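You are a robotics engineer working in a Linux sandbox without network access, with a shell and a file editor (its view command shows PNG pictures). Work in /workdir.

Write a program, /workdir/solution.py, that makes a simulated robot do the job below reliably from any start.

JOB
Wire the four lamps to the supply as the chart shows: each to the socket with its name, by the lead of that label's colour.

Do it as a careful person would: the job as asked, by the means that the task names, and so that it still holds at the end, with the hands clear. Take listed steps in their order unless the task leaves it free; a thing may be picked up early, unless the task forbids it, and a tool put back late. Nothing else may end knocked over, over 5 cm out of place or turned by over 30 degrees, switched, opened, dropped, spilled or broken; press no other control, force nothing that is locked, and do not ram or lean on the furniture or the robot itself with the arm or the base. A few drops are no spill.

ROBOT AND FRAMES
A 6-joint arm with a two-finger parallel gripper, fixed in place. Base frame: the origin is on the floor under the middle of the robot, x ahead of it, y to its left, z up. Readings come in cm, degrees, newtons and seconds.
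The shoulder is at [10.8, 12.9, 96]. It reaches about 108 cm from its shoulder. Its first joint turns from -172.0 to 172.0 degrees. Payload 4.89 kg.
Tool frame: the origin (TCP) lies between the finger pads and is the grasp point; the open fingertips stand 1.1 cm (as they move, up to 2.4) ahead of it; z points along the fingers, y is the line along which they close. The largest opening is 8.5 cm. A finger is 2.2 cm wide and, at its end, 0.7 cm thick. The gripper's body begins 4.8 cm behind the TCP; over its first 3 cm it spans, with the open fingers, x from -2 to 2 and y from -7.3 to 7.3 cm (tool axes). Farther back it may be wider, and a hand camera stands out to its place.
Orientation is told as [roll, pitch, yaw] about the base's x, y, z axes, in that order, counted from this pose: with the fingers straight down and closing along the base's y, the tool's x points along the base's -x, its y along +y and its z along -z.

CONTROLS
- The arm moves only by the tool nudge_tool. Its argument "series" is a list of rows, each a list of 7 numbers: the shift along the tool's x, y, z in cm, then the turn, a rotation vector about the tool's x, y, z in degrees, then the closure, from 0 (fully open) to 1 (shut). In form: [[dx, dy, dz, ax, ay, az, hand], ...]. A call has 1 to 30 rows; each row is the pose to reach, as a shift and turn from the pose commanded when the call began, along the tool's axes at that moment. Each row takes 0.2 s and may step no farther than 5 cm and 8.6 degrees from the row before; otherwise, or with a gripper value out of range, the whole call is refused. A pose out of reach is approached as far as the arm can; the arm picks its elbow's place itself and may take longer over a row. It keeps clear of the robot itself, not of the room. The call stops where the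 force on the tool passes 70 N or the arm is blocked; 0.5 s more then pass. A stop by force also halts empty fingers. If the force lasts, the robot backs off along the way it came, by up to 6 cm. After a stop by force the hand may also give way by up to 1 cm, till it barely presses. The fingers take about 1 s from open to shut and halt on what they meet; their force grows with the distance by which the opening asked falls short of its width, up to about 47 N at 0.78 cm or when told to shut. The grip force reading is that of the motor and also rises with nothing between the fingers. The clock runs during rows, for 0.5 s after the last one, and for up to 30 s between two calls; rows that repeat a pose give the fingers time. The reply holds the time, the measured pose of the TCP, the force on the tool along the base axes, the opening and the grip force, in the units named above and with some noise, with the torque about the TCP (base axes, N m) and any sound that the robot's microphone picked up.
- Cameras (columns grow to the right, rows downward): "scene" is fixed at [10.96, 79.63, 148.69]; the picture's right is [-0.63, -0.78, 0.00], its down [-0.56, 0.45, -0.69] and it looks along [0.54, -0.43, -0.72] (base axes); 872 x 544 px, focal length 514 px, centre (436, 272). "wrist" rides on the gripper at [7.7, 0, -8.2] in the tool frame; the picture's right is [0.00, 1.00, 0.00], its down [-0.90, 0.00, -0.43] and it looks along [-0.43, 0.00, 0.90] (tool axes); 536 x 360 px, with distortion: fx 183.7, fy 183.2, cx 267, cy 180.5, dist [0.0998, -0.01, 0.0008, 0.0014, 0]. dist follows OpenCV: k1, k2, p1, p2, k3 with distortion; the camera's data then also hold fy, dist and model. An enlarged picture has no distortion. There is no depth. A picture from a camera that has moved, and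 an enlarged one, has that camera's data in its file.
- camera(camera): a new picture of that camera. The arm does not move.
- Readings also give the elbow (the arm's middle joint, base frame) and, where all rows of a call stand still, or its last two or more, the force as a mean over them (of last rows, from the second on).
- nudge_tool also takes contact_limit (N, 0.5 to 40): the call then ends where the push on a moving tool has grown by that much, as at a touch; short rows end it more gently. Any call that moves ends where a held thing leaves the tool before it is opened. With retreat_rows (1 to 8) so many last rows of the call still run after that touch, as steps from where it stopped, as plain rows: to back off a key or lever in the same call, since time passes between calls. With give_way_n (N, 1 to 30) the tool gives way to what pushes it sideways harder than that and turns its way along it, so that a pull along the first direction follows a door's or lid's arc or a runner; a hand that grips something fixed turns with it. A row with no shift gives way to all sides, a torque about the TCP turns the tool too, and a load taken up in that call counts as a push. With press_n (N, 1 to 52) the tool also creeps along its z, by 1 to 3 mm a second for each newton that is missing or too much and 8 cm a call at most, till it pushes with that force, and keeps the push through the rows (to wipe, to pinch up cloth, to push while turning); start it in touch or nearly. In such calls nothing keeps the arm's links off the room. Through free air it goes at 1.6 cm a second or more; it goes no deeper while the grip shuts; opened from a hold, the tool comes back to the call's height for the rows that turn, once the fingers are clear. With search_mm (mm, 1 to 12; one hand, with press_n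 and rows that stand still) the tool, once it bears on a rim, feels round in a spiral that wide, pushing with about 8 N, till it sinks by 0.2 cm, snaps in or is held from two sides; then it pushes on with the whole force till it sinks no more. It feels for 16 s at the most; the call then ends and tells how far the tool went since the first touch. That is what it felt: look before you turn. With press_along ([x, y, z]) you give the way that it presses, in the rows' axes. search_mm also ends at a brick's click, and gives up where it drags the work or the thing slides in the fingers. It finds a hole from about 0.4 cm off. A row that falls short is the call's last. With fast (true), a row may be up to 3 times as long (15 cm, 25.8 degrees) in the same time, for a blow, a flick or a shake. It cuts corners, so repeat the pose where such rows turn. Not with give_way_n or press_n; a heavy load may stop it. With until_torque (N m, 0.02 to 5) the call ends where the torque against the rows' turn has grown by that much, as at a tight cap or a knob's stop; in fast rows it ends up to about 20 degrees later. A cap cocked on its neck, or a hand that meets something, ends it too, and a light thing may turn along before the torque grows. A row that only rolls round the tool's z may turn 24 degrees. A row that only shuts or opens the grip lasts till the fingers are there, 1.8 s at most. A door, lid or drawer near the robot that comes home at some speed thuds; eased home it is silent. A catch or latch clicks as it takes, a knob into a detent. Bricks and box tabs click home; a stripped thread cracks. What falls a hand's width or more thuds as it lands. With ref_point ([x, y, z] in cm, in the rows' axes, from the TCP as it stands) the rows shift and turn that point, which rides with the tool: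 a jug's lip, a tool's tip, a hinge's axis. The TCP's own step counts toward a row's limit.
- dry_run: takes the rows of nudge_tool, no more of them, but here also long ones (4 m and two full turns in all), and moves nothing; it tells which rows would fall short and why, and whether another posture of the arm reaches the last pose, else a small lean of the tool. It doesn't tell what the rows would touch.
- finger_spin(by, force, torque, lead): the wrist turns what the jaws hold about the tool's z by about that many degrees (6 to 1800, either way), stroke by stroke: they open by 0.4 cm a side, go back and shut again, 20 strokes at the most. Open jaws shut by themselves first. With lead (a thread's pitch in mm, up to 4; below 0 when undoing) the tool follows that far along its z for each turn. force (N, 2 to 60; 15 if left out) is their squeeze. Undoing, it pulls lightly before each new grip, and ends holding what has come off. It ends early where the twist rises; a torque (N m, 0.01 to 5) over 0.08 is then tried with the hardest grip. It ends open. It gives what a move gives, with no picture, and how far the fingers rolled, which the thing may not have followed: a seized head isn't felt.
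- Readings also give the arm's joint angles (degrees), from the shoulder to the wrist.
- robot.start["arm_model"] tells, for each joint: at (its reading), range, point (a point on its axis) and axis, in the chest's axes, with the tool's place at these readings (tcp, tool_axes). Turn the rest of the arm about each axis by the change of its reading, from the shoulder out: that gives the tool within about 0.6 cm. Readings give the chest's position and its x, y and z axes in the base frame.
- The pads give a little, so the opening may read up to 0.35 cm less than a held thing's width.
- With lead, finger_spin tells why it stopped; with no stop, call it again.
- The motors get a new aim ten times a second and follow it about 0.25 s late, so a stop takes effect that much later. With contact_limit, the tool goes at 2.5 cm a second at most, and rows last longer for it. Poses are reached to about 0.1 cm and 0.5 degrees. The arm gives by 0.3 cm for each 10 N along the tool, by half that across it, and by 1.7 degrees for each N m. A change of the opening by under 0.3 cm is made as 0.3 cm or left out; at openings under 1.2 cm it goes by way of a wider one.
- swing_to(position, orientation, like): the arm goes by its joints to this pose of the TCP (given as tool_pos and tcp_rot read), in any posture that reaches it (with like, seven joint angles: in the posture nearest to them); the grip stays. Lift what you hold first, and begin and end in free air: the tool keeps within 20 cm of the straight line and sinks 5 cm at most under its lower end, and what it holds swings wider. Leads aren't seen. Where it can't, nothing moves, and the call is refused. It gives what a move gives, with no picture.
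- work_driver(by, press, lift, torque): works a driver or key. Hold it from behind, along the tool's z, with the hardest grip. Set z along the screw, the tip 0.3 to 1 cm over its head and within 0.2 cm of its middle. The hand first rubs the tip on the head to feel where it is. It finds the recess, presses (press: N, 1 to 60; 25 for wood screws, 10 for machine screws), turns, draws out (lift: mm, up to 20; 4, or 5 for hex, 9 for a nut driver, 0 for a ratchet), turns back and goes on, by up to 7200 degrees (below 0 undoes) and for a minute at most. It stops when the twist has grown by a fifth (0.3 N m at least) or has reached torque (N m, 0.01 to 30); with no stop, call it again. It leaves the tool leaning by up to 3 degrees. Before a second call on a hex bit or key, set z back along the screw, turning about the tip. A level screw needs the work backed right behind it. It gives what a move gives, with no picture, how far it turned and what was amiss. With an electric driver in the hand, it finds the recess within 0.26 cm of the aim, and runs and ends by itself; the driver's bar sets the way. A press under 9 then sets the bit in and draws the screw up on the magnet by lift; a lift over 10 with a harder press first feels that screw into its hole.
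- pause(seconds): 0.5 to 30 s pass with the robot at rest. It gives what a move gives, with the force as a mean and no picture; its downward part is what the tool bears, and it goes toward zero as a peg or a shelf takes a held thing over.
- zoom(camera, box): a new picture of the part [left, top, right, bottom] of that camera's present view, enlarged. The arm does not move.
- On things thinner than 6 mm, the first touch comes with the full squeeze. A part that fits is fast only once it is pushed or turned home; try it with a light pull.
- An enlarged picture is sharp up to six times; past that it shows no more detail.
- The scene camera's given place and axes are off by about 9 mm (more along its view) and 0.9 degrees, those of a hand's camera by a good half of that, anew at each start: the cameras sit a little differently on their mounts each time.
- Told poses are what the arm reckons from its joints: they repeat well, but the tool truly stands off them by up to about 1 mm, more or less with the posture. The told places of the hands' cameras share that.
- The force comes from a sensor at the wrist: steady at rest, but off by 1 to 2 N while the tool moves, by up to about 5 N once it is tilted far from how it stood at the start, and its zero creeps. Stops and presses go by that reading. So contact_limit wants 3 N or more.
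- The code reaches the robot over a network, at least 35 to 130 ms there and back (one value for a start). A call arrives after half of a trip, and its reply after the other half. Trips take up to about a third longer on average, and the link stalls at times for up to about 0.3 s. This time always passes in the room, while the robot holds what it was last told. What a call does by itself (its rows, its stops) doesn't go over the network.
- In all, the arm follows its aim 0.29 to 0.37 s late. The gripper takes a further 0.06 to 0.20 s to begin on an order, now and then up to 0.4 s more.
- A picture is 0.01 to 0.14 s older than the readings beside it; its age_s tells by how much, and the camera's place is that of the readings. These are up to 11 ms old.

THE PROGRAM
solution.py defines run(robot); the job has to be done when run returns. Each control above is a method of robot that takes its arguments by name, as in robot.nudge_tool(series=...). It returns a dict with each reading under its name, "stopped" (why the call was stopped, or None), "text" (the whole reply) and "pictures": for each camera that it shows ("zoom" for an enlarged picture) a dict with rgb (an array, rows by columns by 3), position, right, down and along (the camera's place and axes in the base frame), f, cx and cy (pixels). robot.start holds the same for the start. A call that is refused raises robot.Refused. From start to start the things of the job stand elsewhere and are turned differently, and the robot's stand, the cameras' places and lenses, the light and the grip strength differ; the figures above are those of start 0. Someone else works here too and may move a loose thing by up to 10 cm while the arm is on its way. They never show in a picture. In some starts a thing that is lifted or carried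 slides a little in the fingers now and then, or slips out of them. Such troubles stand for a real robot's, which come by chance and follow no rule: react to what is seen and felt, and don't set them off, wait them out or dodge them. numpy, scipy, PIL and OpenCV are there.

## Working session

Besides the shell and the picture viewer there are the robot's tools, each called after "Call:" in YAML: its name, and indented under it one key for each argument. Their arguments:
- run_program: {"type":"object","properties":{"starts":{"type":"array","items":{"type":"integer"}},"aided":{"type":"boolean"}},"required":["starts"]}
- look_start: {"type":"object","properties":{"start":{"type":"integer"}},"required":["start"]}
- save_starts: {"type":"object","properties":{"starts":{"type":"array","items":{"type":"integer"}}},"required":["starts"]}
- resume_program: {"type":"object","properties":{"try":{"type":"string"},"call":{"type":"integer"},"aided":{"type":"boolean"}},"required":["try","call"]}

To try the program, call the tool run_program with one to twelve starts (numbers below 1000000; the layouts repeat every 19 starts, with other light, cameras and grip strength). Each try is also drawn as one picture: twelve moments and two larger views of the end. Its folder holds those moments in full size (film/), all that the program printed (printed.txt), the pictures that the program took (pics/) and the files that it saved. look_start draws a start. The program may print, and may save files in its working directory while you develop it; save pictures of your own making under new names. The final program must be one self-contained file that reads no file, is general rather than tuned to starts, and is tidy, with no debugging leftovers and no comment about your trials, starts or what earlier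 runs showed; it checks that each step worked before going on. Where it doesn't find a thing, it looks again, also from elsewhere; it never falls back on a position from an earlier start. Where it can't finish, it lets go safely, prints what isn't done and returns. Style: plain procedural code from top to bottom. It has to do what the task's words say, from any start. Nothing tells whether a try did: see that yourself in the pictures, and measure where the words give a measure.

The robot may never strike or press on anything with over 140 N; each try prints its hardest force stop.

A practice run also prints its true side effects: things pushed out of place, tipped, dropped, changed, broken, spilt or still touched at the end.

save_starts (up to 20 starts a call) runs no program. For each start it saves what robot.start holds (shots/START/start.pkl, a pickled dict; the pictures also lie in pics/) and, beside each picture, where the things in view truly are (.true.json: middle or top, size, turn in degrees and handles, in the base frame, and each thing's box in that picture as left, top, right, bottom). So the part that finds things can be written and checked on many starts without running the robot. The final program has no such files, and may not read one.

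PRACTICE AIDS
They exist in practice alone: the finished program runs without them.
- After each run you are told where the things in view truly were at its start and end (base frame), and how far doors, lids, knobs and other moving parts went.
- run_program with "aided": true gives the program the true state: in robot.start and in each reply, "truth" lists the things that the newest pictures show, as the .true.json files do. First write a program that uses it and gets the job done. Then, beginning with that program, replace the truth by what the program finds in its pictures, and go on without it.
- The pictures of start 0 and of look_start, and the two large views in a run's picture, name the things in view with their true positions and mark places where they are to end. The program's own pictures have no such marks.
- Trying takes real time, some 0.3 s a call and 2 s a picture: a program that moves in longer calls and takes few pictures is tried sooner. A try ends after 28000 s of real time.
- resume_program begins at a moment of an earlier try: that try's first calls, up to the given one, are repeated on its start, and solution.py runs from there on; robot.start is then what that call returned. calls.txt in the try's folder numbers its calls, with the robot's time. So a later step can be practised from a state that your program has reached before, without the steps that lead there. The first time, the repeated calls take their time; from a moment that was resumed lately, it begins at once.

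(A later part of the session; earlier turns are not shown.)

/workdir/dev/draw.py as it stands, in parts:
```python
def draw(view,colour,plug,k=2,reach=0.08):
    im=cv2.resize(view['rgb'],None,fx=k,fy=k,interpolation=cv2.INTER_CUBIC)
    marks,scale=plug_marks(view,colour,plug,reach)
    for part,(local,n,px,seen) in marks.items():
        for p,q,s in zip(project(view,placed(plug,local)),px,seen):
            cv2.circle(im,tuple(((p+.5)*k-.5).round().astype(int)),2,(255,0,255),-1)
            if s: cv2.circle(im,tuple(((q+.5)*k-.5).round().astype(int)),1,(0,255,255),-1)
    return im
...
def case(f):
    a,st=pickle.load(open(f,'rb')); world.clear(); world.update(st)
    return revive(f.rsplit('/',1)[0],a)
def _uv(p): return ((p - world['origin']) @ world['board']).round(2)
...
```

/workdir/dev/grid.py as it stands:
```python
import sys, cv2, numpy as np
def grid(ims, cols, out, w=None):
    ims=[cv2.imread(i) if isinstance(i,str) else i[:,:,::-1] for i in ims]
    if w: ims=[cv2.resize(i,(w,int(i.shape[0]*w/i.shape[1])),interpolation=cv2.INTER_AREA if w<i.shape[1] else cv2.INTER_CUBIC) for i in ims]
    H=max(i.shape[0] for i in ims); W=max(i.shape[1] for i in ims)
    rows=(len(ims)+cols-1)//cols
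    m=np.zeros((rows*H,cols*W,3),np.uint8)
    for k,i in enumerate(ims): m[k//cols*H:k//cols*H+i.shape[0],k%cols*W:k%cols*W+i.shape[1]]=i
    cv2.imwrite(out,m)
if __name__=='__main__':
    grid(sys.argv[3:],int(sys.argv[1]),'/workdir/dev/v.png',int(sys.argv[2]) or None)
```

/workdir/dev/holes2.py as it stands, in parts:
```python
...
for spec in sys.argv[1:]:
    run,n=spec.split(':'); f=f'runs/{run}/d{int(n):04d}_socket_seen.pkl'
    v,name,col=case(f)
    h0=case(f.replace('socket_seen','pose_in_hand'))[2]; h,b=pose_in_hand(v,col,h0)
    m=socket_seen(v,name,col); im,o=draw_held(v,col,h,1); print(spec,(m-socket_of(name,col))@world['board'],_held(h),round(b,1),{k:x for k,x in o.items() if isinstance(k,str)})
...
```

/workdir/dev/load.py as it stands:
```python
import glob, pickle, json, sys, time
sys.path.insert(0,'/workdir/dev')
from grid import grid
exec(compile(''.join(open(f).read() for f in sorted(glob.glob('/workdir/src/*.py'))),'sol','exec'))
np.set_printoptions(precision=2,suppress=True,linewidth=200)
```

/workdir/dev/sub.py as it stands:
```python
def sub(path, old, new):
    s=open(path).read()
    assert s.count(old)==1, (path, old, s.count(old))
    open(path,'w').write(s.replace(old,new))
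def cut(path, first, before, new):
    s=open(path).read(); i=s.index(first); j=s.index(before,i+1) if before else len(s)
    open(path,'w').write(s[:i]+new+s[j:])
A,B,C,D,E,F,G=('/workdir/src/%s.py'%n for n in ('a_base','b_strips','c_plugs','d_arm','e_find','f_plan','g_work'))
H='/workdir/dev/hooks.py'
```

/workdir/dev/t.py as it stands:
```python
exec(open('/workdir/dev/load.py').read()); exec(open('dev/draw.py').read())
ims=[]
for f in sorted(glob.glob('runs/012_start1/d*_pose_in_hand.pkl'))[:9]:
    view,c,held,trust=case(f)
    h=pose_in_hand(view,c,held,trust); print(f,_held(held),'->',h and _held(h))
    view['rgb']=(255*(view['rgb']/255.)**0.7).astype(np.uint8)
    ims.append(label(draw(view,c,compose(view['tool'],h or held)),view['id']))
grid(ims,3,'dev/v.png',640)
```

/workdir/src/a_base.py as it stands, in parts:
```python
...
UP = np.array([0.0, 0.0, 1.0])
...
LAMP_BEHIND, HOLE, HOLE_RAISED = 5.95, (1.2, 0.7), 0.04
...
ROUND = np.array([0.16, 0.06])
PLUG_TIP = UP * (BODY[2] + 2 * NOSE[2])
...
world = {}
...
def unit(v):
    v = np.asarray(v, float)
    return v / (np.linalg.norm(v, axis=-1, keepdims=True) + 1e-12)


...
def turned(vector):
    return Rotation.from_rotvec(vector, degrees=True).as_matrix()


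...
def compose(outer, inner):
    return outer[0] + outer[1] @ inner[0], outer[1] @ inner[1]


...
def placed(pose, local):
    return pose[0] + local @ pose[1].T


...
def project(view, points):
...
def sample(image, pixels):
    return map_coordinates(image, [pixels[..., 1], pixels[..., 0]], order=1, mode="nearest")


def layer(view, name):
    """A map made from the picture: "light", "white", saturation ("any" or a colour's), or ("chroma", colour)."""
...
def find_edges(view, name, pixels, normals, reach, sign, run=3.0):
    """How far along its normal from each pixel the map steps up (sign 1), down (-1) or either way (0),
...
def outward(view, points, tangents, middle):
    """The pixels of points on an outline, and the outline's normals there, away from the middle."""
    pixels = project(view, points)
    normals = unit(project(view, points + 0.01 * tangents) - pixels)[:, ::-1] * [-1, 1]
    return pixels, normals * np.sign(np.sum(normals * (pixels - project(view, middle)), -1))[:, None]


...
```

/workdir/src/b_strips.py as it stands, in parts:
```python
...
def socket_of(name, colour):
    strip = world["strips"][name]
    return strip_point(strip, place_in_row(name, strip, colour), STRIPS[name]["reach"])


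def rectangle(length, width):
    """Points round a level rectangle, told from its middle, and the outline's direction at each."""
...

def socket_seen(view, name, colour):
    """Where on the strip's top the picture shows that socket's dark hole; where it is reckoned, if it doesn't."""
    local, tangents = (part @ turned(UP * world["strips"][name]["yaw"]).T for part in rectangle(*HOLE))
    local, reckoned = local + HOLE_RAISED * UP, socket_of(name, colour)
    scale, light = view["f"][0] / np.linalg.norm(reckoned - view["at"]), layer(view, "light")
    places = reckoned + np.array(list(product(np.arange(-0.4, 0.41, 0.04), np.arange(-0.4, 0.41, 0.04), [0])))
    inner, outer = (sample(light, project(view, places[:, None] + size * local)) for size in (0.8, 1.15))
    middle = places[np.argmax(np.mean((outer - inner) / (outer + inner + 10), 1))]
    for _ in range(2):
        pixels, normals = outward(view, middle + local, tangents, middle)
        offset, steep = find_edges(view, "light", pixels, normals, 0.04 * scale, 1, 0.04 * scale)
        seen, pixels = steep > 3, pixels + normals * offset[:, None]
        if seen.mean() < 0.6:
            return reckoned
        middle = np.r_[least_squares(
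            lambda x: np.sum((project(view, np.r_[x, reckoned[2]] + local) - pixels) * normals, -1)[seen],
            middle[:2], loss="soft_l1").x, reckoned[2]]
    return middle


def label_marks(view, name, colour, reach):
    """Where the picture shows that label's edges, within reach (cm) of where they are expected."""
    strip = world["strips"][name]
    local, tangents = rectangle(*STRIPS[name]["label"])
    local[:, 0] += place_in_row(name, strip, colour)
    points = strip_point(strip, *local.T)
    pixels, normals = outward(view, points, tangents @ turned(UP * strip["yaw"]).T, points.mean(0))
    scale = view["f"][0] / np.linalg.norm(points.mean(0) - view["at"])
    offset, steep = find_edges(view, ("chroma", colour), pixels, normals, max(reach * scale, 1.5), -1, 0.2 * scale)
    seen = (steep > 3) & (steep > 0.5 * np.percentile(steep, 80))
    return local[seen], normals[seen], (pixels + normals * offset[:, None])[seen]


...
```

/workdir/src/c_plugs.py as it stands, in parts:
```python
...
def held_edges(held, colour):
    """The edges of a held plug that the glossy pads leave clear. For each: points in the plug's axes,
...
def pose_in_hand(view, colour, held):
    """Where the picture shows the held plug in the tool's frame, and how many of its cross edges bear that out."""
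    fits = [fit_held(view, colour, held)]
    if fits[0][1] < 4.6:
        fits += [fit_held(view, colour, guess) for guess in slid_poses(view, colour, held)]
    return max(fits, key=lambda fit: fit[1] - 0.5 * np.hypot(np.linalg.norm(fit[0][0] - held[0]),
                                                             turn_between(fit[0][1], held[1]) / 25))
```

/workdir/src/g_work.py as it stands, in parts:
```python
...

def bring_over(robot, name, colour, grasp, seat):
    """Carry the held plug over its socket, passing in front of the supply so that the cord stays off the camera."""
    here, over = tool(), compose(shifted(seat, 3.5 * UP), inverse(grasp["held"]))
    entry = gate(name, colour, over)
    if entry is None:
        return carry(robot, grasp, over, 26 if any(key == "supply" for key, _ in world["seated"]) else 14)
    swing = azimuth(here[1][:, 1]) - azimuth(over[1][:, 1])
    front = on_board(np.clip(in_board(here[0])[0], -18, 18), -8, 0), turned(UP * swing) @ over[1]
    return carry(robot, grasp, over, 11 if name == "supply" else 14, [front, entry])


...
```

```bash
cd /workdir; sed -i "1s|.*|exec(open('/workdir/dev/load.py').read()); exec(open('dev/draw.py').read())|" /tmp/t.py; python3 /tmp/t.py; cat dev/e7.py; grep -v "  fit " runs/010_start0/printed.txt | cut -c1-260 | tail -30
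```

```text
018_start7:365 50.34555067861705 [-0.09 -0.14  0.  ] 0.44247958
[-0.05 -0.15 -0.18 -0.17 -0.19 -0.22 -0.24 -0.25 -3.01 -3.01 -3.07 -3.18 -1.11 -1.04 -1.01 -1.01 -1.   -0.97 -0.97 -0.96 -2.34 -4.01 -4.01 -4.01] [24.26 29.25 28.77 28.83 28.38 27.27 26.75 26.62  0.    0.    0.    0.   27.45 33.48 32.63 32.45 32.21 31.79 31.24 29.7   0.26  0.    0.    0.  ]
0 [ 83  83  83  82  82  82  81 100 144 112  43  33  33  33  33  33  33  33  33  33  32  33  33  33  33  33  32  32  32  32  32  32  32  32  32  32  32  31  32  63 117  84  59  59  57  56]
1 [ 67  68  69  69  69  72  91 116 109  71  39  32  32  32  32  32  32  32  33  33  34  33  33  34  43  72 112 131 113  87  78  78  79  79  80  80]
018_start7:393 50.41147367263171 [-0.06 -0.17  0.  ] 0.4631616
[-0.54 -0.61 -0.63 -0.65 -0.69 -0.72 -0.75 -0.75 -2.28 -2.36 -2.71 -3.02 -0.7  -0.66 -0.63 -0.6  -0.56 -0.53 -0.51 -0.47 -4.02  2.69  2.66  2.66] [31.98 36.2  35.1  33.17 31.34 30.74 29.79 29.57 35.14 36.08 35.05  0.   31.99 36.38 34.9  34.72 33.92 32.99 33.05 32.38  0.   30.04 30.11 31.04]
0 [ 87  87  87  86  85  85  85 125 149  86  37  34  34  34  34  35  35  35  35  35  35  34  33  33  33  33  33  32  33  32  33  33  34  33  34  33  33  33  37  95 123  74  63  62  61  59]
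1 [ 71  71  72  72  71  72  84 115 127  98  56  35  33  33  34  33  33  33  34  34  34  34  34  34  38  60  99 130 128 104  85  82  83  84  84  85]
018_start4:252 51.33348089133441 [ 0.03 -0.14  0.  ] 0.49497986
[-0.29 -0.32 -0.31 -0.3  -0.27 -0.24 -0.26 -0.15 -2.28 -4.05 -3.05 -1.4  -0.32 -0.33 -0.33 -0.35 -0.31 -0.32 -0.3  -0.35 -3.05 -3.05 -3.05 -3.05] [23.25 23.86 23.7  23.58 24.79 27.   27.52 21.37  0.12  0.    0.    0.17 18.84 20.39 21.24 21.93 22.56 23.86 24.97 24.34  0.    0.    0.    0.  ]
0 [33 33 34 35 60 74 32 20 20 21 21 20 21 21 21 21 21 20 21 21 20 21 21 21 21 22 21 21 21 21 21 21 21 21 21 21 56 97 60 51 51 52 52 52 53 53]
1 [47 47 47 46 46 45 51 78 86 53 26 21 21 21 22 21 21 21 21 20 20 20 20 21 20 24 51 80 75 55 48 48 49 50 50 50]
018_start0:310 51.992762338185564 [-0.06 -0.11  0.  ] 0.23957114
[-0.34 -0.46 -0.45 -0.49 -0.45 -0.48 -0.32 -0.38 -3.08 -3.08 -3.08 -3.17 -1.22 -1.08 -1.01 -1.01 -1.04 -1.09 -1.15 -1.15 -3.32 -3.23 -4.08 -4.08] [13.16 19.04 18.42 17.42 16.43 15.73 14.52 14.36  0.    0.    0.    0.   16.34 19.03 18.74 17.68 17.34 16.68 15.56 14.8   0.    0.    0.    0.  ]
0 [ 67  66  66  67  66  65  66  86 116  95  54  47  47  45  46  46  46  46  45  46  47  46  46  46  45  45  47  48  46  46  47  47  49  50  49  48  48  48  49  65 101  81  54  51  50  49]
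1 [57 56 56 55 56 62 78 94 93 75 55 47 45 45 45 45 45 46 46 47 48 48 47 47 54 71 87 96 91 78 70 68 68 69 70 71]
018_start2:127 52.47686016403618 [0.08 0.03 0.  ] 0.36408994
[ 0.22  0.22  0.29  0.18  0.19  0.13  0.14  0.18 -4.1  -1.9  -3.1  -3.86 -0.59 -0.54 -0.66 -0.65 -0.54 -0.6  -0.55 -0.56 -2.13 -2.12 -2.11 -2.16] [16.14 15.64 17.76 18.86 18.91 19.89 20.45 19.02  0.    0.35  0.    0.   17.88 18.86 19.91 21.18 22.11 22.97 22.75 22.83 21.37 21.61 22.07 21.54]
0 [ 85  88  91  91  88  96  73  47  48  47  48  46  45  47  47  47  48  47  45  44  45  45  44  45  43  43  44  45  43  46  48  46  48  47  47  47  64 113 128 146 152 153 152 152 156 156]
1 [118 119 120 120 119 116 111 106  92  67  48  42  43  45  45  45  45  45  44  43  43  44  44  44  48  65  91 112 123 132 137 139 139 139 140 140]
U, V = az(-45), az(45)
sup = np.array([57.59, 29.40, 78.5]); lam = np.array([66.46, 38.29, 77.7])
def uv(u, v, z=74.7):
    p = sup + u * U + v * V; p[2] = z; return p
def hold_move(robot, c, Rp, G, **kw):
    """bring the held plug to centre c, axes Rp; G=(pos, axes) of the plug in the tool."""
    R = Rp @ G[1].T
    return move(robot, c - R @ G[0], R, **kw)
def plug_R(head, down):
    d = az(head) * np.cos(np.radians(down)) - UP * np.sin(np.radians(down)); w = np.cross(UP, az(head))
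    return np.column_stack([w, np.cross(d, w), d])
def in_hand(c, Rp):
    p, R = pose(); return R.T @ (c - p), R.T @ Rp
def run(robot):
    note(robot.start); S['hand'] = 1.0
    G = (np.array([-0.576, 0.0, 2.253]), np.array([[0, .8678, .497], [-1, 0, 0], [0, -.497, .8678]]))
    sock = np.array([69.3, 35.43, 77.4])
    def trial(du, dv, pitch, yaw, search):
        Rp = plug_R(-135 + yaw, 90 + pitch)
        tip = sock + du * U + dv * V + [0, 0, 0.3]
        hold_move(robot, tip - 2.3 * Rp[:, 2], Rp, G, step=1)
        hold_move(robot, tip - 2.3 * Rp[:, 2], Rp, G, step=1)
        p, R = pose(); t = S['r']['t']
        if search: r = robot.nudge_tool(series=[[0, 0, 0, 0, 0, 0, 1.0]] * 3, press_n=30, search_mm=search, press_along=[float(x) for x in R.T @ -UP])
        else:
            r = robot.nudge_tool(series=rows_to(p - [0, 0, 2.1], R, 1.0, step=0.25))
        S['r'] = r; q = pose()[0] - p
        print((du, dv, pitch, yaw, search), 'went', np.round([q @ U, q @ V, q[2]], 2), 'F', r['contact_force'], r.get('heard'), round(r['t'] - t, 1), 's', r['stopped'], [k + ':' + str(r[k]) for k in r if k not in robot.start and k not in ('heard', 'mean force')])
        p, R = pose()
        r = note(robot.nudge_tool(series=rows_to(p + [0, 0, 2.8], R, 1.0, step=0.4)))
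    for a in [(0, 0, 0, 0, 0), (0, .1, 0, 0, 0), (0, .2, 0, 0, 0), (0, -.1, 0, 0, 0), (0, -.2, 0, 0, 0), (.1, 0, 0, 0, 0), (-.2, 0, 0, 0, 0), (0, 0, 4, 0, 0), (0, 0, -4, 0, 0), (0, 0, -8, 0, 0), (0, 0, 0, 6, 0),
              (0, 0, 0, 0, 4), (0, .3, 0, 0, 4), (.1, -.3, 0, 0, 4), (.1, .2, -4, 2, 4), (0, -.2, 4, 0, 4)]:
        trial(*a)
    hold_move(robot, sock + [0, 0, 2.6], plug_R(-135, 90), G, step=1)
    plugs(robot, 'red')
(0, 0, 0, 0, 0) went [ 0.05 -0.02 -1.37] F [-1.5, -3.4, 16.0] snap 2.5 s None []
(0, 0.1, 0, 0, 0) went [ 0.1  -0.04 -1.22] F [-2.4, -3.2, 16.0] snap 2.6 s None []
(0, 0.2, 0, 0, 0) went [ 0.01 -0.08 -0.4 ] F [-6.3, -2.9, 36.5] None 2.5 s None []
(0, -0.1, 0, 0, 0) went [ 0.01 -0.04 -0.22] F [-7.6, 0.1, 39.4] None 2.5 s None []
(0, -0.2, 0, 0, 0) went [-0.01 -0.07 -0.24] F [-6.2, -1.9, 36.8] None 2.5 s None []
(0.1, 0, 0, 0, 0) went [-0.05 -0.01 -1.25] F [-1.7, 0.6, 15.7] snap 2.5 s None []
(-0.2, 0, 0, 0, 0) went [ 0.05 -0.08 -0.3 ] F [-6.4, -3.2, 36.3] None 2.6 s None []
(0, 0, 4, 0, 0) went [ 0.02 -0.08 -0.27] F [-6.8, -4.6, 37.3] None 2.6 s None []
(0, 0, -4, 0, 0) went [ 0.04 -0.01 -0.91] F [-4.9, -2.0, 24.3] None 2.5 s None []
(0, 0, -8, 0, 0) went [ 0.04 -0.08 -0.36] F [-8.0, -3.5, 36.4] None 2.5 s None []
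(0, 0, 0, 6, 0) went [ 0.06 -0.09 -0.31] F [-9.6, -4.6, 37.3] None 2.5 s None []
(0, 0, 0, 0, 4) went [ 0.1  -0.08 -1.4 ] F [-7.1, -5.3, 9.4] snap 4.3 s stopped in row 3: it sank and bears again, or is held from two sides; the commanded pose is now the measured one ['the tool went since the first touch:[-0.05, -0.05, -0.7]', 'stopped in ro
(0, 0.3, 0, 0, 4) went [ 0.01 -0.28 -0.64] F [-1.1, -1.9, 22.2] None 17.7 s None ['the tool went since the first touch:[-0.21, -0.2, -0.22]']
(0.1, -0.3, 0, 0, 4) went [-0.59  0.34 -0.45] F [-3.4, -3.0, 8.4] None 17.5 s None ['the tool went since the first touch:[-0.21, 0.66, -0.02]']
(0.1, 0.2, -4, 2, 4) went [-0.13  0.07 -0.72] F [-2.4, -2.4, 1.3] None 7.7 s stopped in row 3: it sank and bears again, or is held from two sides; the commanded pose is now the measured one ['the tool went since the first touch:[-0.05, 0.05, -0.19]', 'stopped 
(0, -0.2, 4, 0, 4) went [ 0.67 -0.15 -0.42] F [2.2, -3.3, 8.8] None 17.5 s None ['the tool went since the first touch:[0.33, -0.54, -0.01]']
    s [([69.2, 35.4, 80.1], -45.0, 8), ([51.0, 46.2, 76.0], -60.0, 53)]
```

```bash
cd /workdir; cat > /tmp/p2.py <<'EOF'
exec(open('/workdir/dev/sub.py').read())
cut(B,'def socket_seen(','def label_marks(','''def socket_seen(view, name, colour):
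    """Where on the strip's top the picture shows that socket's hole, which is darker than its rim, or None."""
    local, tangents = (part @ turned(UP * world["strips"][name]["yaw"]).T for part in rectangle(*HOLE))
    local, reckoned = local + HOLE_RAISED * UP, socket_of(name, colour)
    places = reckoned + np.array(list(product(np.arange(-0.6, 0.61, 0.025), np.arange(-0.6, 0.61, 0.025), [0])))
    normals, pixels = outward(view, reckoned + local, tangents, reckoned)[1], project(view, places[:, None] + local)
    inner, outer = (sample(layer(view, "light"), pixels + side * normals) for side in (-1.5, 1.5))
    middle = places[np.argmax(np.mean(np.tanh(8 * (outer - inner) / (outer + inner + 10)), 1))]
    for _ in range(2):
        pixels = project(view, middle + local)
        offset, steep = find_edges(view, "light", pixels, normals, 2.5, 1, 2.0)
        seen, pixels = steep > 1.5, pixels + normals * offset[:, None]
        if seen.mean() < 0.7:
            return None
        middle = np.r_[least_squares(
            lambda x: np.sum((project(view, np.r_[x, reckoned[2]] + local) - pixels) * normals, -1)[seen],
            middle[:2], loss="soft_l1").x, reckoned[2]]
    return middle


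''')
EOF
python3 /tmp/p2.py; cat > dev/aimtab.py <<'EOF'
exec(open('/workdir/dev/load.py').read()); exec(open('dev/draw.py').read())
import re
def vec(s): return np.array([float(x) for x in re.findall(r'-?\d+\.?\d*(?:e-?\d+)?',s)])
rows=[]
for run in sys.argv[1:]:
    L=open(f'runs/{run}/printed.txt').read().splitlines()
    for i,l in enumerate(L):
        if ' socket_seen ->' not in l: continue
        n=int(l[1:5]); f=f'runs/{run}/d{n:04d}_socket_seen.pkl'
        v,name,col=case(f); h0=case(f.replace('socket_seen','pose_in_hand'))[2]; h,b=pose_in_hand(v,col,h0)
        m=socket_seen(v,name,col)
        try:
            j=next(k for k in range(i,len(L)) if 'line_up ->' in L[k]); p=next(k for k in range(j,len(L)) if 'press ->' in L[k])
        except StopIteration: continue
        at_aim=_uv(v['tool'][0]); at_up=vec(re.search(r'at (\[.*?\])',L[j+1])[1]); at_end=vec(re.search(r'at (\[.*?\])',L[p-1])[1])
        err=vec(re.search(r'err (\[.*?\])',L[j])[1]); old=vec(l.split('->')[1].split(']')[0])
        ta=next(L[k] for k in range(i,len(L)) if 'take_aim ->' in L[k]); tipold=vec(re.search(r'tip (\[.*?\])',ta)[1])
        plug=compose(v['tool'],h); edge=placed(plug,held_edges(h,col)['tip'][0].mean(0)+ROUND[1]*UP)
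        sunk=socket_of(name,col)[2]-placed(plug,PLUG_TIP)[2]; sight=edge-v['at']
        newtip=placed(plug,PLUG_TIP)+sight*sunk/sight[2]
        dtip=(newtip-placed(v['tool'],tipold))@world['board']
        touchF=vec(re.search(r'F (\[.*?\])',[L[k] for k in range(i-4,i) if ' step ' in L[k]][-1])[1])[2]-vec(re.search(r'F (\[.*?\])',[L[k] for k in range(i-8,i) if ' step [0. 0. 0.]' in L[k]][-1])[1])[2]
        rows.append(dict(run=run,n=n,name=name,col=col,a=np.degrees(np.arctan2(h[1][2,2],h[1][0,2])),el=np.degrees(np.arcsin(-unit(sight)[2])),sunk=sunk,hole=None if m is None else (m-socket_of(name,col))@world['board'],old=old,err=err,dtip=dtip,ok='True' in L[p],proud=float(L[p].split()[-1]),F=touchF,move=at_end-at_up,cam=unit(-sight*[1,1,0])@world['board'],tool=v['tool'],side=None,reset=any('bring_over' in L[k] for k in range(max(i-12,0),i))))
k=0
for r in rows:
    k=0 if r['reset'] else k+1
    r['k']=k
pickle.dump(rows,open('/tmp/aim.pkl','wb'))
for r in rows: print(r['run'][4:],r['n'],r['name'],r['col'],'k',r['k'],f"a {r['a']:.0f} el {r['el']:.0f} F {r['F']:.1f} sunk {r['sunk']:.2f}",'hole',r['hole'] if r['hole'] is None else r['hole'][:2],'old',r['old'][:2],'dtip',r['dtip'][:2],'err',r['err'][:2],r['ok'],r['proud'],'move',r['move'][:2])
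EOF
python3 dev/aimtab.py 018_start0 018_start2 018_start4 018_start6 018_start7
```

```text
start0 53 lamp red k 0 a 54 el 27 F 2.8 sunk 0.00 hole [-0.06 -0.01] old [-0.06 -0.01] dtip [-0.  0.] err [-0.   -0.03] True 0.14 move [ 0.05 -0.02]
start0 107 lamp green k 0 a 60 el 31 F 4.8 sunk -0.00 hole [-0.07 -0.03] old [-0.07 -0.03] dtip [ 0.   -0.01] err [-0.   -0.04] True -0.02 move [0.04 0.08]
start0 162 supply red k 0 a 41 el 14 F 5.4 sunk 0.06 hole None old [0. 0.] dtip [-0. -0.] err [ 0.03 -0.01] False 0.99 move [0.03 0.01]
start0 181 supply red k 1 a 39 el 13 F 3.4 sunk 0.07 hole None old [0. 0.] dtip [-0.  0.] err [0.02 0.01] False 0.99 move [ 0.   -0.02]
start0 195 supply red k 2 a 43 el 14 F 3.7 sunk 0.07 hole None old [0. 0.] dtip [ 0. -0.] err [ 0.02 -0.02] False 1.02 move [0.02 0.  ]
start0 210 supply red k 3 a 39 el 13 F 3.2 sunk 0.07 hole None old [0. 0.] dtip [-0. -0.] err [-0.03 -0.  ] False 0.98 move [ 0.   -0.03]
start0 226 supply red k 4 a 39 el 13 F 3.4 sunk 0.07 hole None old [0. 0.] dtip [-0.  0.] err [0.01 0.03] False 1.01 move [0.   0.03]
start0 244 supply red k 5 a 39 el 13 F 3.5 sunk 0.06 hole None old [0. 0.] dtip [-0.  0.] err [0.02 0.  ] False 0.96 move [-0.03 -0.02]
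start0 259 supply red k 6 a 41 el 14 F 2.9 sunk 0.03 hole [-0.04 -0.25] old [0. 0.] dtip [0. 0.] err [0.   0.02] False 1.0 move [0.01 0.  ]
start0 273 supply red k 7 a 41 el 13 F 3.5 sunk 0.06 hole None old [0. 0.] dtip [-0.  0.] err [-0.01 -0.02] True -0.01 move [-0.02  0.  ]
start0 310 supply green k 0 a 53 el 26 F 4.4 sunk 0.07 hole [ 0.01 -0.13] old [0. 0.] dtip [-0. -0.] err [0.02 0.01] False 1.0 move [0.   0.03]
start0 324 supply green k 1 a 52 el 26 F 5.6 sunk 0.06 hole [ 0.01 -0.08] old [ 0.01 -0.08] dtip [-0.  0.] err [0.02 0.02] True -0.02 move [-0.02  0.01]
start0 379 supply yellow k 0 a 60 el 31 F 4.8 sunk 0.03 hole [-0.04 -0.09] old [0. 0.] dtip [-0.  0.] err [0.04 0.  ] True 0.0 move [-0.03 -0.07]
start0 441 lamp yellow k 0 a 56 el 28 F 5.0 sunk 0.04 hole [-0.06 -0.13] old [-0.06 -0.13] dtip [-0.  0.] err [0.03 0.01] True -0.01 move [0.02 0.04]
start0 479 supply blue k 0 a 35 el 9 F 5.7 sunk 0.07 hole None old [0. 0.] dtip [-0. -0.] err [0.01 0.01] False 0.98 move [-0.03 -0.02]
start0 493 supply blue k 1 a 34 el 5 F 3.1 sunk 0.06 hole [0.02 0.95] old [0. 0.] dtip [ 0.01 -0.  ] err [-0.   -0.02] False 1.03 move [-0.03  0.07]
start0 508 supply blue k 2 a 35 el 4 F 3.0 sunk 0.04 hole None old [0. 0.] dtip [0. 0.] err [-0.    0.02] False 1.06 move [0.   0.01]
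start2 60 lamp red k 0 a 57 el 30 F 4.4 sunk 0.01 hole [ 0.02 -0.02] old [ 0.02 -0.02] dtip [0. 0.] err [ 0.01 -0.03] True 0.0 move [-0.02  0.04]
start2 127 lamp green k 0 a 59 el 31 F 5.0 sunk -0.02 hole [0.03 0.01] old [0.03 0.01] dtip [0. 0.] err [-0.04 -0.01] False 0.9 move [0.01 0.03]
start2 145 lamp green k 1 a 59 el 30 F 3.9 sunk 0.00 hole [0.01 0.01] old [0.01 0.01] dtip [0. 0.] err [-0.01 -0.01] False 0.91 move [0.   0.02]
start2 161 lamp green k 2 a 60 el 31 F 5.0 sunk -0.01 hole [0.02 0.02] old [0.02 0.02] dtip [-0.  0.] err [ 0.02 -0.01] False 0.91 move [-0.01 -0.06]
start2 176 lamp green k 3 a 59 el 31 F 4.2 sunk -0.02 hole [0.06 0.05] old [0.06 0.05] dtip [0. 0.] err [-0.    0.01] False 1.03 move [0.02 0.02]
start2 193 lamp green k 4 a 55 el 29 F 4.8 sunk 0.00 hole [ 0.03 -0.  ] old [ 0.03 -0.  ] dtip [-0.  0.] err [-0.01  0.02] True 0.01 move [ 0.03 -0.02]
start2 250 supply red k 0 a 55 el 30 F 5.7 sunk 0.03 hole [-0.05 -0.  ] old [-0.05 -0.  ] dtip [ 0. -0.] err [ 0.02 -0.03] True 0.01 move [-0.04  0.05]
start2 289 supply green k 0 a 35 el 10 F 6.5 sunk 0.03 hole None old [0. 0.] dtip [-0. -0.] err [ 0.   -0.03] False 0.97 move [ 0.   -0.05]
start2 305 supply green k 1 a 36 el 11 F 5.6 sunk -0.00 hole [-0.01 -0.07] old [-0.01 -0.14] dtip [ 0. -0.] err [-0.03 -0.03] False 0.27 move [0.01 0.03]
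start4 37 lamp red k 0 a 60 el 30 F 4.9 sunk 0.06 hole [-0.07 -0.12] old [-0.07 -0.12] dtip [0. 0.] err [-0.01 -0.01] True 0.14 move [-0.01  0.07]
start4 74 lamp green k 0 a 44 el 17 F 4.5 sunk 0.00 hole [-0.09 -0.1 ] old [-0.09 -0.1 ] dtip [0. 0.] err [-0.01 -0.02] True -0.01 move [0.02 0.01]
start4 112 supply red k 0 a 35 el 10 F 3.1 sunk 0.04 hole [-0.38  0.52] old [0. 0.] dtip [ 0. -0.] err [ 0.   -0.02] False 1.01 move [0.08 0.05]
start4 127 supply red k 1 a 35 el 8 F 2.8 sunk 0.05 hole None old [0. 0.] dtip [-0.  0.] err [ 0.04 -0.01] False 1.0 move [0.01 0.01]
start4 141 supply red k 2 a 35 el 8 F 3.5 sunk 0.04 hole None old [0. 0.] dtip [ 0. -0.] err [0.02 0.02] False 0.98 move [-0.01  0.  ]
start4 156 supply red k 3 a 35 el 5 F 2.8 sunk 0.02 hole [0.12 1.31] old [0. 0.] dtip [0. 0.] err [ 0.02 -0.01] False 1.0 move [0. 0.]
start4 171 supply red k 4 a 35 el 7 F 3.4 sunk 0.03 hole None old [0. 0.] dtip [-0. -0.] err [ 0.01 -0.02] False 0.98 move [-0.02  0.  ]
start4 185 supply red k 5 a 35 el 6 F 3.5 sunk 0.04 hole [0.04 1.16] old [0. 0.] dtip [-0.   -0.01] err [-0.02 -0.02] False 1.0 move [ 0.   -0.01]
start4 203 supply red k 6 a 34 el 5 F 2.8 sunk 0.03 hole [0.1  1.02] old [0. 0.] dtip [-0. -0.] err [-0.03 -0.02] False 0.99 move [ 0.   -0.04]
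start4 217 supply red k 7 a 34 el 5 F 2.8 sunk 0.02 hole [0.11 1.14] old [0. 0.] dtip [-0.  0.] err [0.02 0.02] False 1.0 move [-0.02 -0.01]
start4 252 supply red k 0 a 60 el 32 F 2.5 sunk -0.01 hole [-0.04 -0.14] old [0. 0.] dtip [-0. -0.] err [-0.01 -0.  ] False 1.0 move [0.02 0.  ]
start4 265 supply red k 1 a 61 el 32 F 2.6 sunk 0.01 hole [-0.07 -0.18] old [0. 0.] dtip [0. 0.] err [ 0.02 -0.01] False 1.0 move [-0.01  0.02]
start4 280 supply red k 2 a 60 el 32 F 5.0 sunk -0.00 hole [-0.04 -0.14] old [-0.04 -0.14] dtip [-0. -0.] err [ 0.02 -0.  ] True -0.03 move [-0.03 -0.04]
start4 318 supply green k 0 a 44 el 14 F 5.4 sunk 0.02 hole [-0.01 -0.2 ] old [-0.01 -0.2 ] dtip [-0.  0.] err [ 0.03 -0.02] False 1.02 move [0.01 0.  ]
start4 332 supply green k 1 a 43 el 17 F 5.1 sunk 0.03 hole [-0.05 -0.16] old [-0.05 -0.16] dtip [-0.  0.] err [0.01 0.03] True 0.03 move [-0.04  0.07]
start4 371 supply yellow k 0 a 44 el 13 F 5.4 sunk 0.01 hole None old [-0.06 -0.22] dtip [0. 0.] err [-0.02 -0.01] False 1.03 move [0.07 0.03]
start4 385 supply yellow k 1 a 37 el 17 F 3.5 sunk 0.01 hole [-0.08 -0.2 ] old [-0.08 -0.2 ] dtip [-0. -0.] err [ 0.03 -0.02] True -0.11 move [-0.02  0.22]
start4 431 lamp yellow k 0 a 55 el 26 F 4.5 sunk 0.02 hole [-0.09 -0.15] old [-0.09 -0.15] dtip [0. 0.] err [0.01 0.03] True 0.06 move [-0.01  0.06]
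start4 468 supply blue k 0 a 44 el 15 F 5.5 sunk 0.03 hole [-0.03 -0.2 ] old [-0.03 -0.2 ] dtip [0.   0.01] err [0.01 0.01] False 1.01 move [-0.01 -0.01]
start4 483 supply blue k 1 a 40 el 11 F 6.0 sunk 0.02 hole [-0.03 -0.19] old [-0.03 -0.2 ] dtip [0. 0.] err [0.01 0.01] True 0.04 move [-0.01 -0.02]
start4 522 lamp blue k 0 a 51 el 25 F 4.6 sunk 0.01 hole [-0.08 -0.04] old [-0.08 -0.04] dtip [-0.   -0.01] err [-0.01  0.01] True 0.03 move [ 0.04 -0.01]
start6 57 lamp red k 0 a 47 el 21 F 2.6 sunk -0.01 hole [0.04 0.1 ] old [0.04 0.1 ] dtip [-0.  0.] err [ 0.01 -0.03] True 0.0 move [0.   0.02]
start6 96 lamp green k 0 a 50 el 22 F 5.7 sunk -0.01 hole [0.06 0.11] old [0.06 0.1 ] dtip [-0. -0.] err [-0.01 -0.02] True -0.01 move [0.01 0.  ]
start6 164 supply red k 0 a 57 el 31 F 3.0 sunk 0.01 hole [-0.03  0.06] old [-0.03  0.06] dtip [-0.  0.] err [ 0.02 -0.02] True 0.0 move [-0.03 -0.01]
start6 206 supply green k 0 a 53 el 27 F 4.8 sunk 0.04 hole [-0.01 -0.03] old [-0.01 -0.03] dtip [0. 0.] err [-0.01 -0.  ] True 0.09 move [ 0.04 -0.02]
start6 243 supply yellow k 0 a 39 el 12 F 3.9 sunk 0.05 hole [0.12 0.51] old [0. 0.] dtip [ 0. -0.] err [-0.03 -0.01] False 0.98 move [-0.01  0.  ]
start6 263 supply yellow k 1 a 44 el 18 F 2.7 sunk 0.05 hole [-0.01 -0.06] old [-0.01 -0.06] dtip [-0.  0.] err [ 0.   -0.01] True 0.07 move [0.   0.07]
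start6 303 lamp yellow k 0 a 51 el 24 F 3.9 sunk -0.02 hole [0.08 0.17] old [0.08 0.17] dtip [-0. -0.] err [ 0. -0.] True 0.09 move [0.02 0.07]
start6 359 supply blue k 0 a 59 el 31 F 4.2 sunk 0.02 hole [0.01 0.  ] old [0.01 0.  ] dtip [-0. -0.] err [ 0.   -0.01] True -0.0 move [0.   0.01]
start6 398 lamp blue k 0 a 51 el 25 F 5.9 sunk -0.00 hole [0.03 0.03] old [0.03 0.03] dtip [-0.  0.] err [-0.02 -0.02] True 0.01 move [ 0.03 -0.02]
start7 54 lamp red k 0 a 59 el 30 F 4.9 sunk 0.03 hole [ 0.06 -0.13] old [ 0.06 -0.13] dtip [-0. -0.] err [-0.03 -0.02] True 0.01 move [0.03 0.  ]
start7 110 lamp green k 0 a 63 el 34 F 4.1 sunk 0.06 hole [ 0.04 -0.07] old [ 0.04 -0.07] dtip [ 0. -0.] err [-0.01 -0.  ] True 0.03 move [ 0.04 -0.08]
start7 149 supply red k 0 a 53 el 24 F 4.1 sunk 0.06 hole [-0.04 -0.05] old [-0.04 -0.05] dtip [-0. -0.] err [ 0.02 -0.03] True 0.02 move [0.01 0.07]
start7 188 supply green k 0 a 45 el 18 F 5.0 sunk 0.06 hole [-0.01 -0.27] old [-0.01 -0.27] dtip [-0.01  0.  ] err [ 0.01 -0.  ] False 0.99 move [-0.01 -0.03]
start7 204 supply green k 1 a 45 el 17 F 5.5 sunk 0.04 hole [-0.01 -0.27] old [-0.01 -0.27] dtip [ 0. -0.] err [0.01 0.01] False 1.0 move [-0.01  0.03]
start7 218 supply green k 2 a 44 el 17 F 4.9 sunk 0.05 hole [-0.01 -0.23] old [-0.01 -0.23] dtip [ 0.01 -0.  ] err [-0.04 -0.  ] False 0.98 move [0. 0.]
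start7 232 supply green k 3 a 44 el 17 F 6.1 sunk 0.06 hole [ 0.   -0.33] old [ 0.   -0.33] dtip [-0.01  0.  ] err [ 0.01 -0.04] True 0.02 move [-0.04  0.09]
start7 287 supply yellow k 0 a 60 el 30 F 5.2 sunk 0.02 hole [-0.03 -0.02] old [-0.03 -0.02] dtip [ 0. -0.] err [-0.03  0.  ] True -0.02 move [0.03 0.01]
start7 325 lamp yellow k 0 a 47 el 20 F 4.8 sunk 0.03 hole [0.06 0.02] old [0.06 0.02] dtip [-0.  0.] err [-0.01 -0.03] True 0.01 move [ 0.04 -0.04]
start7 365 supply blue k 0 a 59 el 30 F 5.2 sunk 0.07 hole [-0.02 -0.15] old [0. 0.] dtip [ 0. -0.] err [-0.03 -0.  ] False 0.98 move [ 0.   -0.01]
start7 379 supply blue k 1 a 59 el 29 F 2.9 sunk 0.08 hole [-0.02 -0.2 ] old [0. 0.] dtip [-0. -0.] err [ 0.01 -0.  ] False 0.99 move [0. 0.]
start7 393 supply blue k 2 a 59 el 30 F 4.6 sunk 0.07 hole [-0.   -0.17] old [-0.   -0.17] dtip [ 0. -0.] err [-0.03 -0.03] False 1.01 move [ 0.01 -0.03]
start7 407 supply blue k 3 a 59 el 29 F 5.4 sunk 0.08 hole [-0.01 -0.18] old [-0.01 -0.18] dtip [-0.  0.] err [ 0.03 -0.02] True 0.01 move [-0.04  0.03]
start7 448 lamp blue k 0 a 60 el 29 F 4.5 sunk 0.03 hole [ 0.08 -0.15] old [ 0.08 -0.15] dtip [0. 0.] err [-0.   -0.02] False 0.99 move [-0.01 -0.04]
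start7 463 lamp blue k 1 a 59 el 28 F 4.2 sunk 0.05 hole [ 0.06 -0.19] old [-0.02 -0.19] dtip [-0.  0.] err [-0.    0.04] True 0.01 move [0.06 0.02]
```

```bash
cd /workdir; for r in 013_start2 013_start3 013_start4 013_start5 014_start2 015_start3 018_start0 018_start2 018_start4 018_start6 018_start7; do echo "== $r"; grep "connect ====\|plug_in -> \[\|choose_grasp\|resting_place" runs/$r/printed.txt | sed -e 's/| err.*//' -e 's/held \[.*\] a/a/' -e 's/yaw.*//' -e 's/^\[[ 0-9.]*\] //' -e 's/plug_in -> /  /' -e 's/choose_grasp -> / G /' -e 's/resting_place -> / REST /' -e 's/ w 1.8 open 3.4//' -e 's/([0-9.]*s)//' | awk '/connect/{printf "\n%s %s:", $3,$4; next} {printf " %s", $0}' | tr -s ' ' | cut -c1-420; echo; done
```

```text
== 013_start2

supply red: [-17.56 8.16 0.66] head -6 down -1 roll 2 G None [-22.33 8.62 0.67] head -6 down -0 roll 0 G fit False cost 0.0 a 10.0 REST [-29. -7. 0.72] head -15 down -0 roll 0 [-28.95 -6.93 0.63] head -9 down -0 roll 0 G fit False cost 0.0 a 10.0 REST [-23. -7. 0.72] head 15 down 0 roll 0 [-22.94 -6.96 0.68] head 15 down -0 roll 0 G fit False cost 0.0 a 10.0 REST [-19. -5. 0.73] head 30 down 0 roll 0 [-18.97 -4.99 0.
lamp red: [-16.8 6.59 0.68] head 88 down -0 roll 1 G fit True cost 1.8 a 60.0 
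supply green: [16.89 -6.47 0.76] head 30 down -1 roll 1 G fit False cost 0.0 a 10.0 REST [31. -7. 0.7] head 60 down 0 roll 0 [30.9 -6.93 0.64] head 56 down -3 roll 8 G fit True cost 0.9 a 60.0 REST [31. -1. 0.7] head 90 down -0 roll 0 [30.48 -2.15 0.7 ] head 76 down -1 roll 7 G fit True cost 0.4 a 60.0 
lamp green: [17.94 -9. 1.22] head 80 down 16 roll 89 G fit True cost 0.6 w 1.4 open 3.0 a 60.0 REST [33. -5. 1.2] head 105 down -0 roll 90 [24.58 -4.97 1.11] head 7 down 0 roll 40 G fit True cost 2.1 a 60.0 [24.6 -4.95 1.1 ] head 7 down -0 roll 40 G fit True cost 3.1 a 48.0 [24.6 -4.97 1.12] head 7 down 0 roll 41 G fit True cost 3.3 a 60.0 [25.05 -4.96 1.12] head 12 down 0 roll 41 G fit False cost 2.1 a 10.0 REST [33
supply yellow: [40.45 8.44 0.68] head 36 down 0 roll 1 G fit False cost 0.0 a 10.0 REST [39. -7. 0.72] head 15 down 0 roll 0 [38.97 -6.93 0.71] head 21 down -0 roll 1 G fit False cost 0.0 a 10.0 REST [35. -7. 0.7] head 0 down 0 roll 0 [35.08 -6.98 0.66] head 10 down 0 roll 1 G fit False cost 0.0 a 10.0 REST [31. -7. 0.72] head 0 down 0 roll 0 [31.03 -7.1 0.69] head 2 down 1 roll 1 G fit False cost 0.0 a 10.0 REST [27
lamp yellow: [33.09 -3.05 0.66] head 44 down 0 roll 1 G fit True cost 0.0 a 60.0 
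supply blue: [-38.73 9.92 0.67] head 19 down 0 roll 0 G fit False cost 0.0 a 10.0 REST [-35. -7. 0.72] head 15 down -0 roll 0 [-35.07 -6.87 0.68] head -2 down -0 roll 0 G fit True cost 0.4 a 65.0 
lamp blue: [-18.67 3.58 0.99] head -92 down 1 roll 88 G fit True cost 2.9 w 1.4 open 3.0 a 48.0 

== 013_start3

== 013_start4

supply red: [-19.15 -8.74 0.66] head 20 down 0 roll 1 G fit True cost 0.0 a 60.0 
lamp red: [-24.53 -10.4 0.81] head -19 down 1 roll 89 G fit True cost 0.5 w 1.4 open 3.0 a 60.0 
supply green: [15.34 -9.54 0.62] head 15 down 0 roll 0 G fit False cost 0.0 a 10.0 REST [31. -7. 0.73] head 60 down 0 roll 0 [30.97 -6.89 0.72] head 62 down 2 roll 5 G fit True cost 0.1 a 60.0 
lamp green: [19.46 -8.64 0.56] head 24 down 0 roll 0 G fit False cost 0.0 a 10.0 REST [33. -9. 0.73] head 45 down 0 roll 0 [32.92 -8.95 0.92] head 49 down 4 roll 61 G fit True cost 2.6 w 1.4 open 3.0 a 60.0 [32.85 -8.95 0.83] head 49 down 4 roll 61 G fit True cost 3.6 w 1.4 open 3.0 a 48.0 [32.89 -8.92 0.86] head 50 down 5 roll 13 G fit True cost 0.7 a 60.0 
supply yellow: [27.53 1. 0.62] head -6 down 0 roll 0 G fit False cost 0.0 a 10.0 REST [29. -7. 0.73] head 0 down -0 roll 0 [29.02 -6.87 0.55] head 1 down 0 roll 0 G fit True cost 0.0 a 60.0 
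lamp yellow: [30.72 -1.78 0.8 ] head 73 down 3 roll 0 G fit True cost 0.0 a 60.0 
supply blue: [-32.43 3.38 0.67] head 9 down 0 roll 1 G fit False cost 0.0 a 10.0 REST [-33. -7. 0.72] head 0 down -0 roll 0 [-33.01 -6.96 0.71] head -2 down 0 roll 0 G fit True cost 0.0 a 60.0 
lamp blue: [-26.35 -0.84 0.74] head -71 down 2 roll 1 G fit True cost 0.5 a 54.0 

== 013_start5

== 014_start2

== 015_start3

lamp red: [-21.44 -4.2 0.7 ] head 10 down -0 roll 1 G fit True cost 0.0 a 60.0 
lamp green: [22.69 -1.9 0.68] head 17 down -1 roll 1 G fit True cost 0.5 a 54.0 
supply red: [-22.21 -3.06 0.84] head -39 down 6 roll 0 G fit True cost 0.5 a 54.0 
supply green: [24.59 0.09 0.76] head 46 down 2 roll 1 G fit True cost 0.5 a 54.0 
supply yellow: [35.5 6.88 0.71] head -26 down -0 roll 1 G fit False cost 0.0 a 10.0 REST [16.5 -7. 0.71] head -45 down 0 roll 0 [16.52 -7.01 0.71] head -38 down -0 roll 4 G fit True cost 0.2 a 60.0 
lamp yellow: [34.68 1.41 0.71] head 104 down -0 roll 0 G fit True cost 1.0 a 48.0 REST [-30. 1. 0.7] head -120 down 0 roll 0 [-28.03 1.82 0.94] head -61 down 3 roll 90 G fit True cost 0.9 w 1.4 open 3.0 a 60.0 
supply blue: [-28.68 6.88 0.68] head 13 down -0 roll 2 G fit False cost 0.0 a 10.0 REST [-31.5 -5. 0.7] head 0 down -0 roll 0 [-31.61 -4.87 0.69] head -4 down 0 roll 0 G fit True cost 0.0 a 60.0 
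lamp blue: [-29.26 0.32 0.67] head -69 down -0 roll 2 G fit True cost 0.3 a 60.0 

== 018_start0

lamp red: [-23. 13.72 0.65] head 9 down 0 roll 1 G fit False cost 0.0 a 10.0 REST [-25.5 -5. 0.7] head 0 down -0 roll 0 [-25.47 -4.98 0.66] head 1 down -0 roll 0 G fit True cost 0.0 a 60.0 
lamp green: [17.96 5.03 0.62] head -6 down 0 roll 1 G fit False cost 0.0 a 10.0 REST [25.5 -5. 0.71] head 15 down -0 roll 0 [25.51 -4.92 0.81] head 15 down 10 roll 1 G fit True cost 0.0 a 60.0 
supply red: [-24.38 10.9 0.74] head -40 down 0 roll 0 G fit False cost 0.0 a 10.0 REST [-24. 5. 0.72] head -75 down -0 roll 0 [-23.66 5.27 0.75] head -43 down 1 roll 1 G fit True cost 1.5 a 42.0 
supply green: [22.96 0.09 0.85] head 39 down 7 roll 3 G fit True cost 0.5 a 54.0 
supply yellow: [37.03 5.86 0.59] head 5 down -0 roll 1 G fit False cost 0.0 a 10.0 REST [19.5 -7. 0.7] head -30 down 0 roll 0 [19.5 -7.01 0.65] head -27 down 0 roll 1 G fit True cost 0.0 a 60.0 
lamp yellow: [30.98 2.8 0.8 ] head 83 down -0 roll 2 G fit True cost 2.2 a 48.0 REST [-30. 1. 0.7] head -120 down -0 roll 0 [-28.54 0.47 1.09] head -68 down 18 roll 1 G fit True cost 0.0 a 60.0 
supply blue: [-35.1 2.66 0.7 ] head -15 down 1 roll 1 G fit True cost 1.5 a 42.0 

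== 018_start2

lamp red: [-17.56 8.15 0.67] head -6 down -0 roll 1 G None [-22.33 8.65 0.67] head -6 down -0 roll 0 G fit False cost 0.0 a 10.0 REST [-28.5 -5. 0.72] head -15 down 0 roll 0 [-28.5 -4.9 0.62] head -10 down -0 roll 0 G fit True cost 0.0 a 60.0 
lamp green: [16.9 -6.52 0.7 ] head 29 down 0 roll 3 G fit True cost 3.8 w 1.8 open 2.5 a 48.0 [16.87 -6.5 0.74] head 29 down 1 roll 2 G fit False cost 0.0 a 10.0 REST [30. -5. 0.7] head 60 down 0 roll 0 [30.09 -5.06 0.72] head 61 down -0 roll 11 G fit True cost 0.9 a 60.0 
supply red: [-16.05 6.08 1.13] head 3 down 11 roll 90 G fit False cost 1.8 w 1.4 open 3.0 a 10.0 REST [-22.5 5. 0.9] head -75 down -0 roll 90 [-22.37 4.92 1.05] head -75 down 8 roll 89 G fit True cost 1.0 w 1.4 open 3.0 a 54.0 
supply green: [19.89 -4.84 0.69] head 55 down -0 roll 3 G fit True cost 1.5 a 42.0 
supply yellow:
supply yellow:
lamp yellow:
lamp yellow:
supply blue:
supply blue:
lamp blue:
lamp blue:
supply yellow:
lamp yellow:
supply blue:
lamp blue:
lamp red: [-9.01 0.02 5.48] head 47 down 89 roll 50 [ 4.04 12.54 4.68] head 59 down 89 roll 58 
lamp green: [ 8.96 -0.09 5.7 ] head 149 down 88 roll 30 [-3.96 12.53 4.7 ] head 16 down 90 roll 18 

== 018_start4

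lamp red: [-19.15 -8.69 0.67] head 20 down -0 roll 3 G fit True cost 0.1 a 60.0 
lamp green: [15.32 -9.43 0.6 ] head 14 down 1 roll 0 G fit True cost 3.2 a 48.0 
supply red: [-20.19 -7.31 0.74] head -33 down 0 roll 1 G fit True cost 1.5 a 42.0 REST [-22.5 5. 0.89] head -75 down -0 roll 0 [-22.44 5.13 1.05] head -50 down 19 roll 0 G fit True cost 0.0 a 60.0 
supply green: [18.71 -8.23 0.59] head 42 down -0 roll 1 G fit True cost 1.5 a 42.0 
supply yellow: [27.51 0.94 0.69] head -6 down 0 roll 0 G fit True cost 1.5 a 42.0 
lamp yellow: [28.83 -0.52 0.74] head 71 down 4 roll 5 G fit True cost 0.0 a 60.0 
supply blue: [-32.41 3.34 0.69] head 9 down 0 roll 1 G fit True cost 2.1 a 42.0 
lamp blue: [-29.19 0.84 0.65] head -72 down -2 roll 5 G fit True cost 0.8 a 54.0 

== 018_start6

lamp red: [-18.12 11.85 0.69] head -5 down -1 roll 50 G None [-22.87 12.26 0.65] head -5 down -0 roll 1 G fit False cost 0.0 a 10.0 REST [-33. -9. 0.71] head -30 down 0 roll 0 [-33.03 -8.91 0.68] head -0 down -1 roll 0 G fit True cost 1.0 a 48.0 
lamp green: [21.86 -3.53 0.72] head -7 down -0 roll 1 G fit True cost 0.5 a 54.0 
supply red: [-17.74 11.51 1.29] head -33 down 22 roll 90 G fit False cost 7.1 w 1.4 open 2.1 a -25.0 [-17.58 11.38 1.72] head -35 down 28 roll 89 G fit False cost 8.2 w 1.4 open 2.1 a -155.0 REST [-22.5 5. 0.93] head -75 down -0 roll 90 [-22.45 5.14 1.15] head -58 down 14 roll 88 G fit True cost 0.5 w 1.4 open 3.0 a 60.0 
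supply green: [23.44 -2.73 0.82] head 45 down 4 roll 0 G fit True cost 0.5 a 54.0 
supply yellow: [35.33 -4.37 0.75] head -4 down -0 roll 0 G fit True cost 1.5 a 42.0 
lamp yellow: [30.82 -4.47 0.79] head 74 down 2 roll 2 G fit True cost 0.5 a 54.0 
supply blue: [-31.03 0.38 0.66] head 1 down -0 roll 1 G fit False cost 0.0 a 10.0 REST [-37.5 -5. 0.71] head -45 down -0 roll 0 [-37.42 -5. 0.73] head -43 down 0 roll 2 G fit True cost 0.0 a 60.0 
lamp blue: [-30.24 -1.41 0.74] head -72 down -1 roll 2 G fit True cost 0.5 a 54.0 

== 018_start7

lamp red: [-21.48 12.68 0.65] head 13 down 0 roll 1 G fit False cost 0.0 a 10.0 REST [-24. -5. 0.73] head 0 down -0 roll 0 [-23.97 -4.79 0.63] head 2 down 0 roll 2 G fit True cost 0.0 a 60.0 
lamp green: [21.06 -9.06 0.42] head 34 down -0 roll 71 G fit False cost 4.1 w 1.4 open 3.0 a 10.0 REST [28.5 -9. 0.7] head 45 down -0 roll 0 [28.62 -8.98 0.69] head 42 down -5 roll 4 G fit True cost 0.0 a 60.0 
supply red: [-29.96 7.12 0.75] head -65 down 1 roll 3 G fit True cost 0.5 a 54.0 
supply green: [21.18 -5.33 0.66] head 50 down -4 roll 4 G fit True cost 2.0 a 42.0 
supply yellow: [35.19 4.72 0.75] head -11 down 0 roll 1 G fit False cost 0.0 a 10.0 REST [31.5 -7. 0.73] head -15 down -0 roll 0 [31.54 -6.87 0.76] head -8 down 0 roll 1 G fit True cost 0.0 a 60.0 
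lamp yellow: [32.35 0.71 0.57] head 82 down -0 roll 0 G fit True cost 2.2 a 48.0 
supply blue: [-31.33 3.29 0.68] head 29 down 0 roll 1 G fit True cost 0.0 a 60.0 
lamp blue: [-26.81 0.1 0.81] head -65 down 4 roll 3 G fit True cost 0.0 a 60.0 
```

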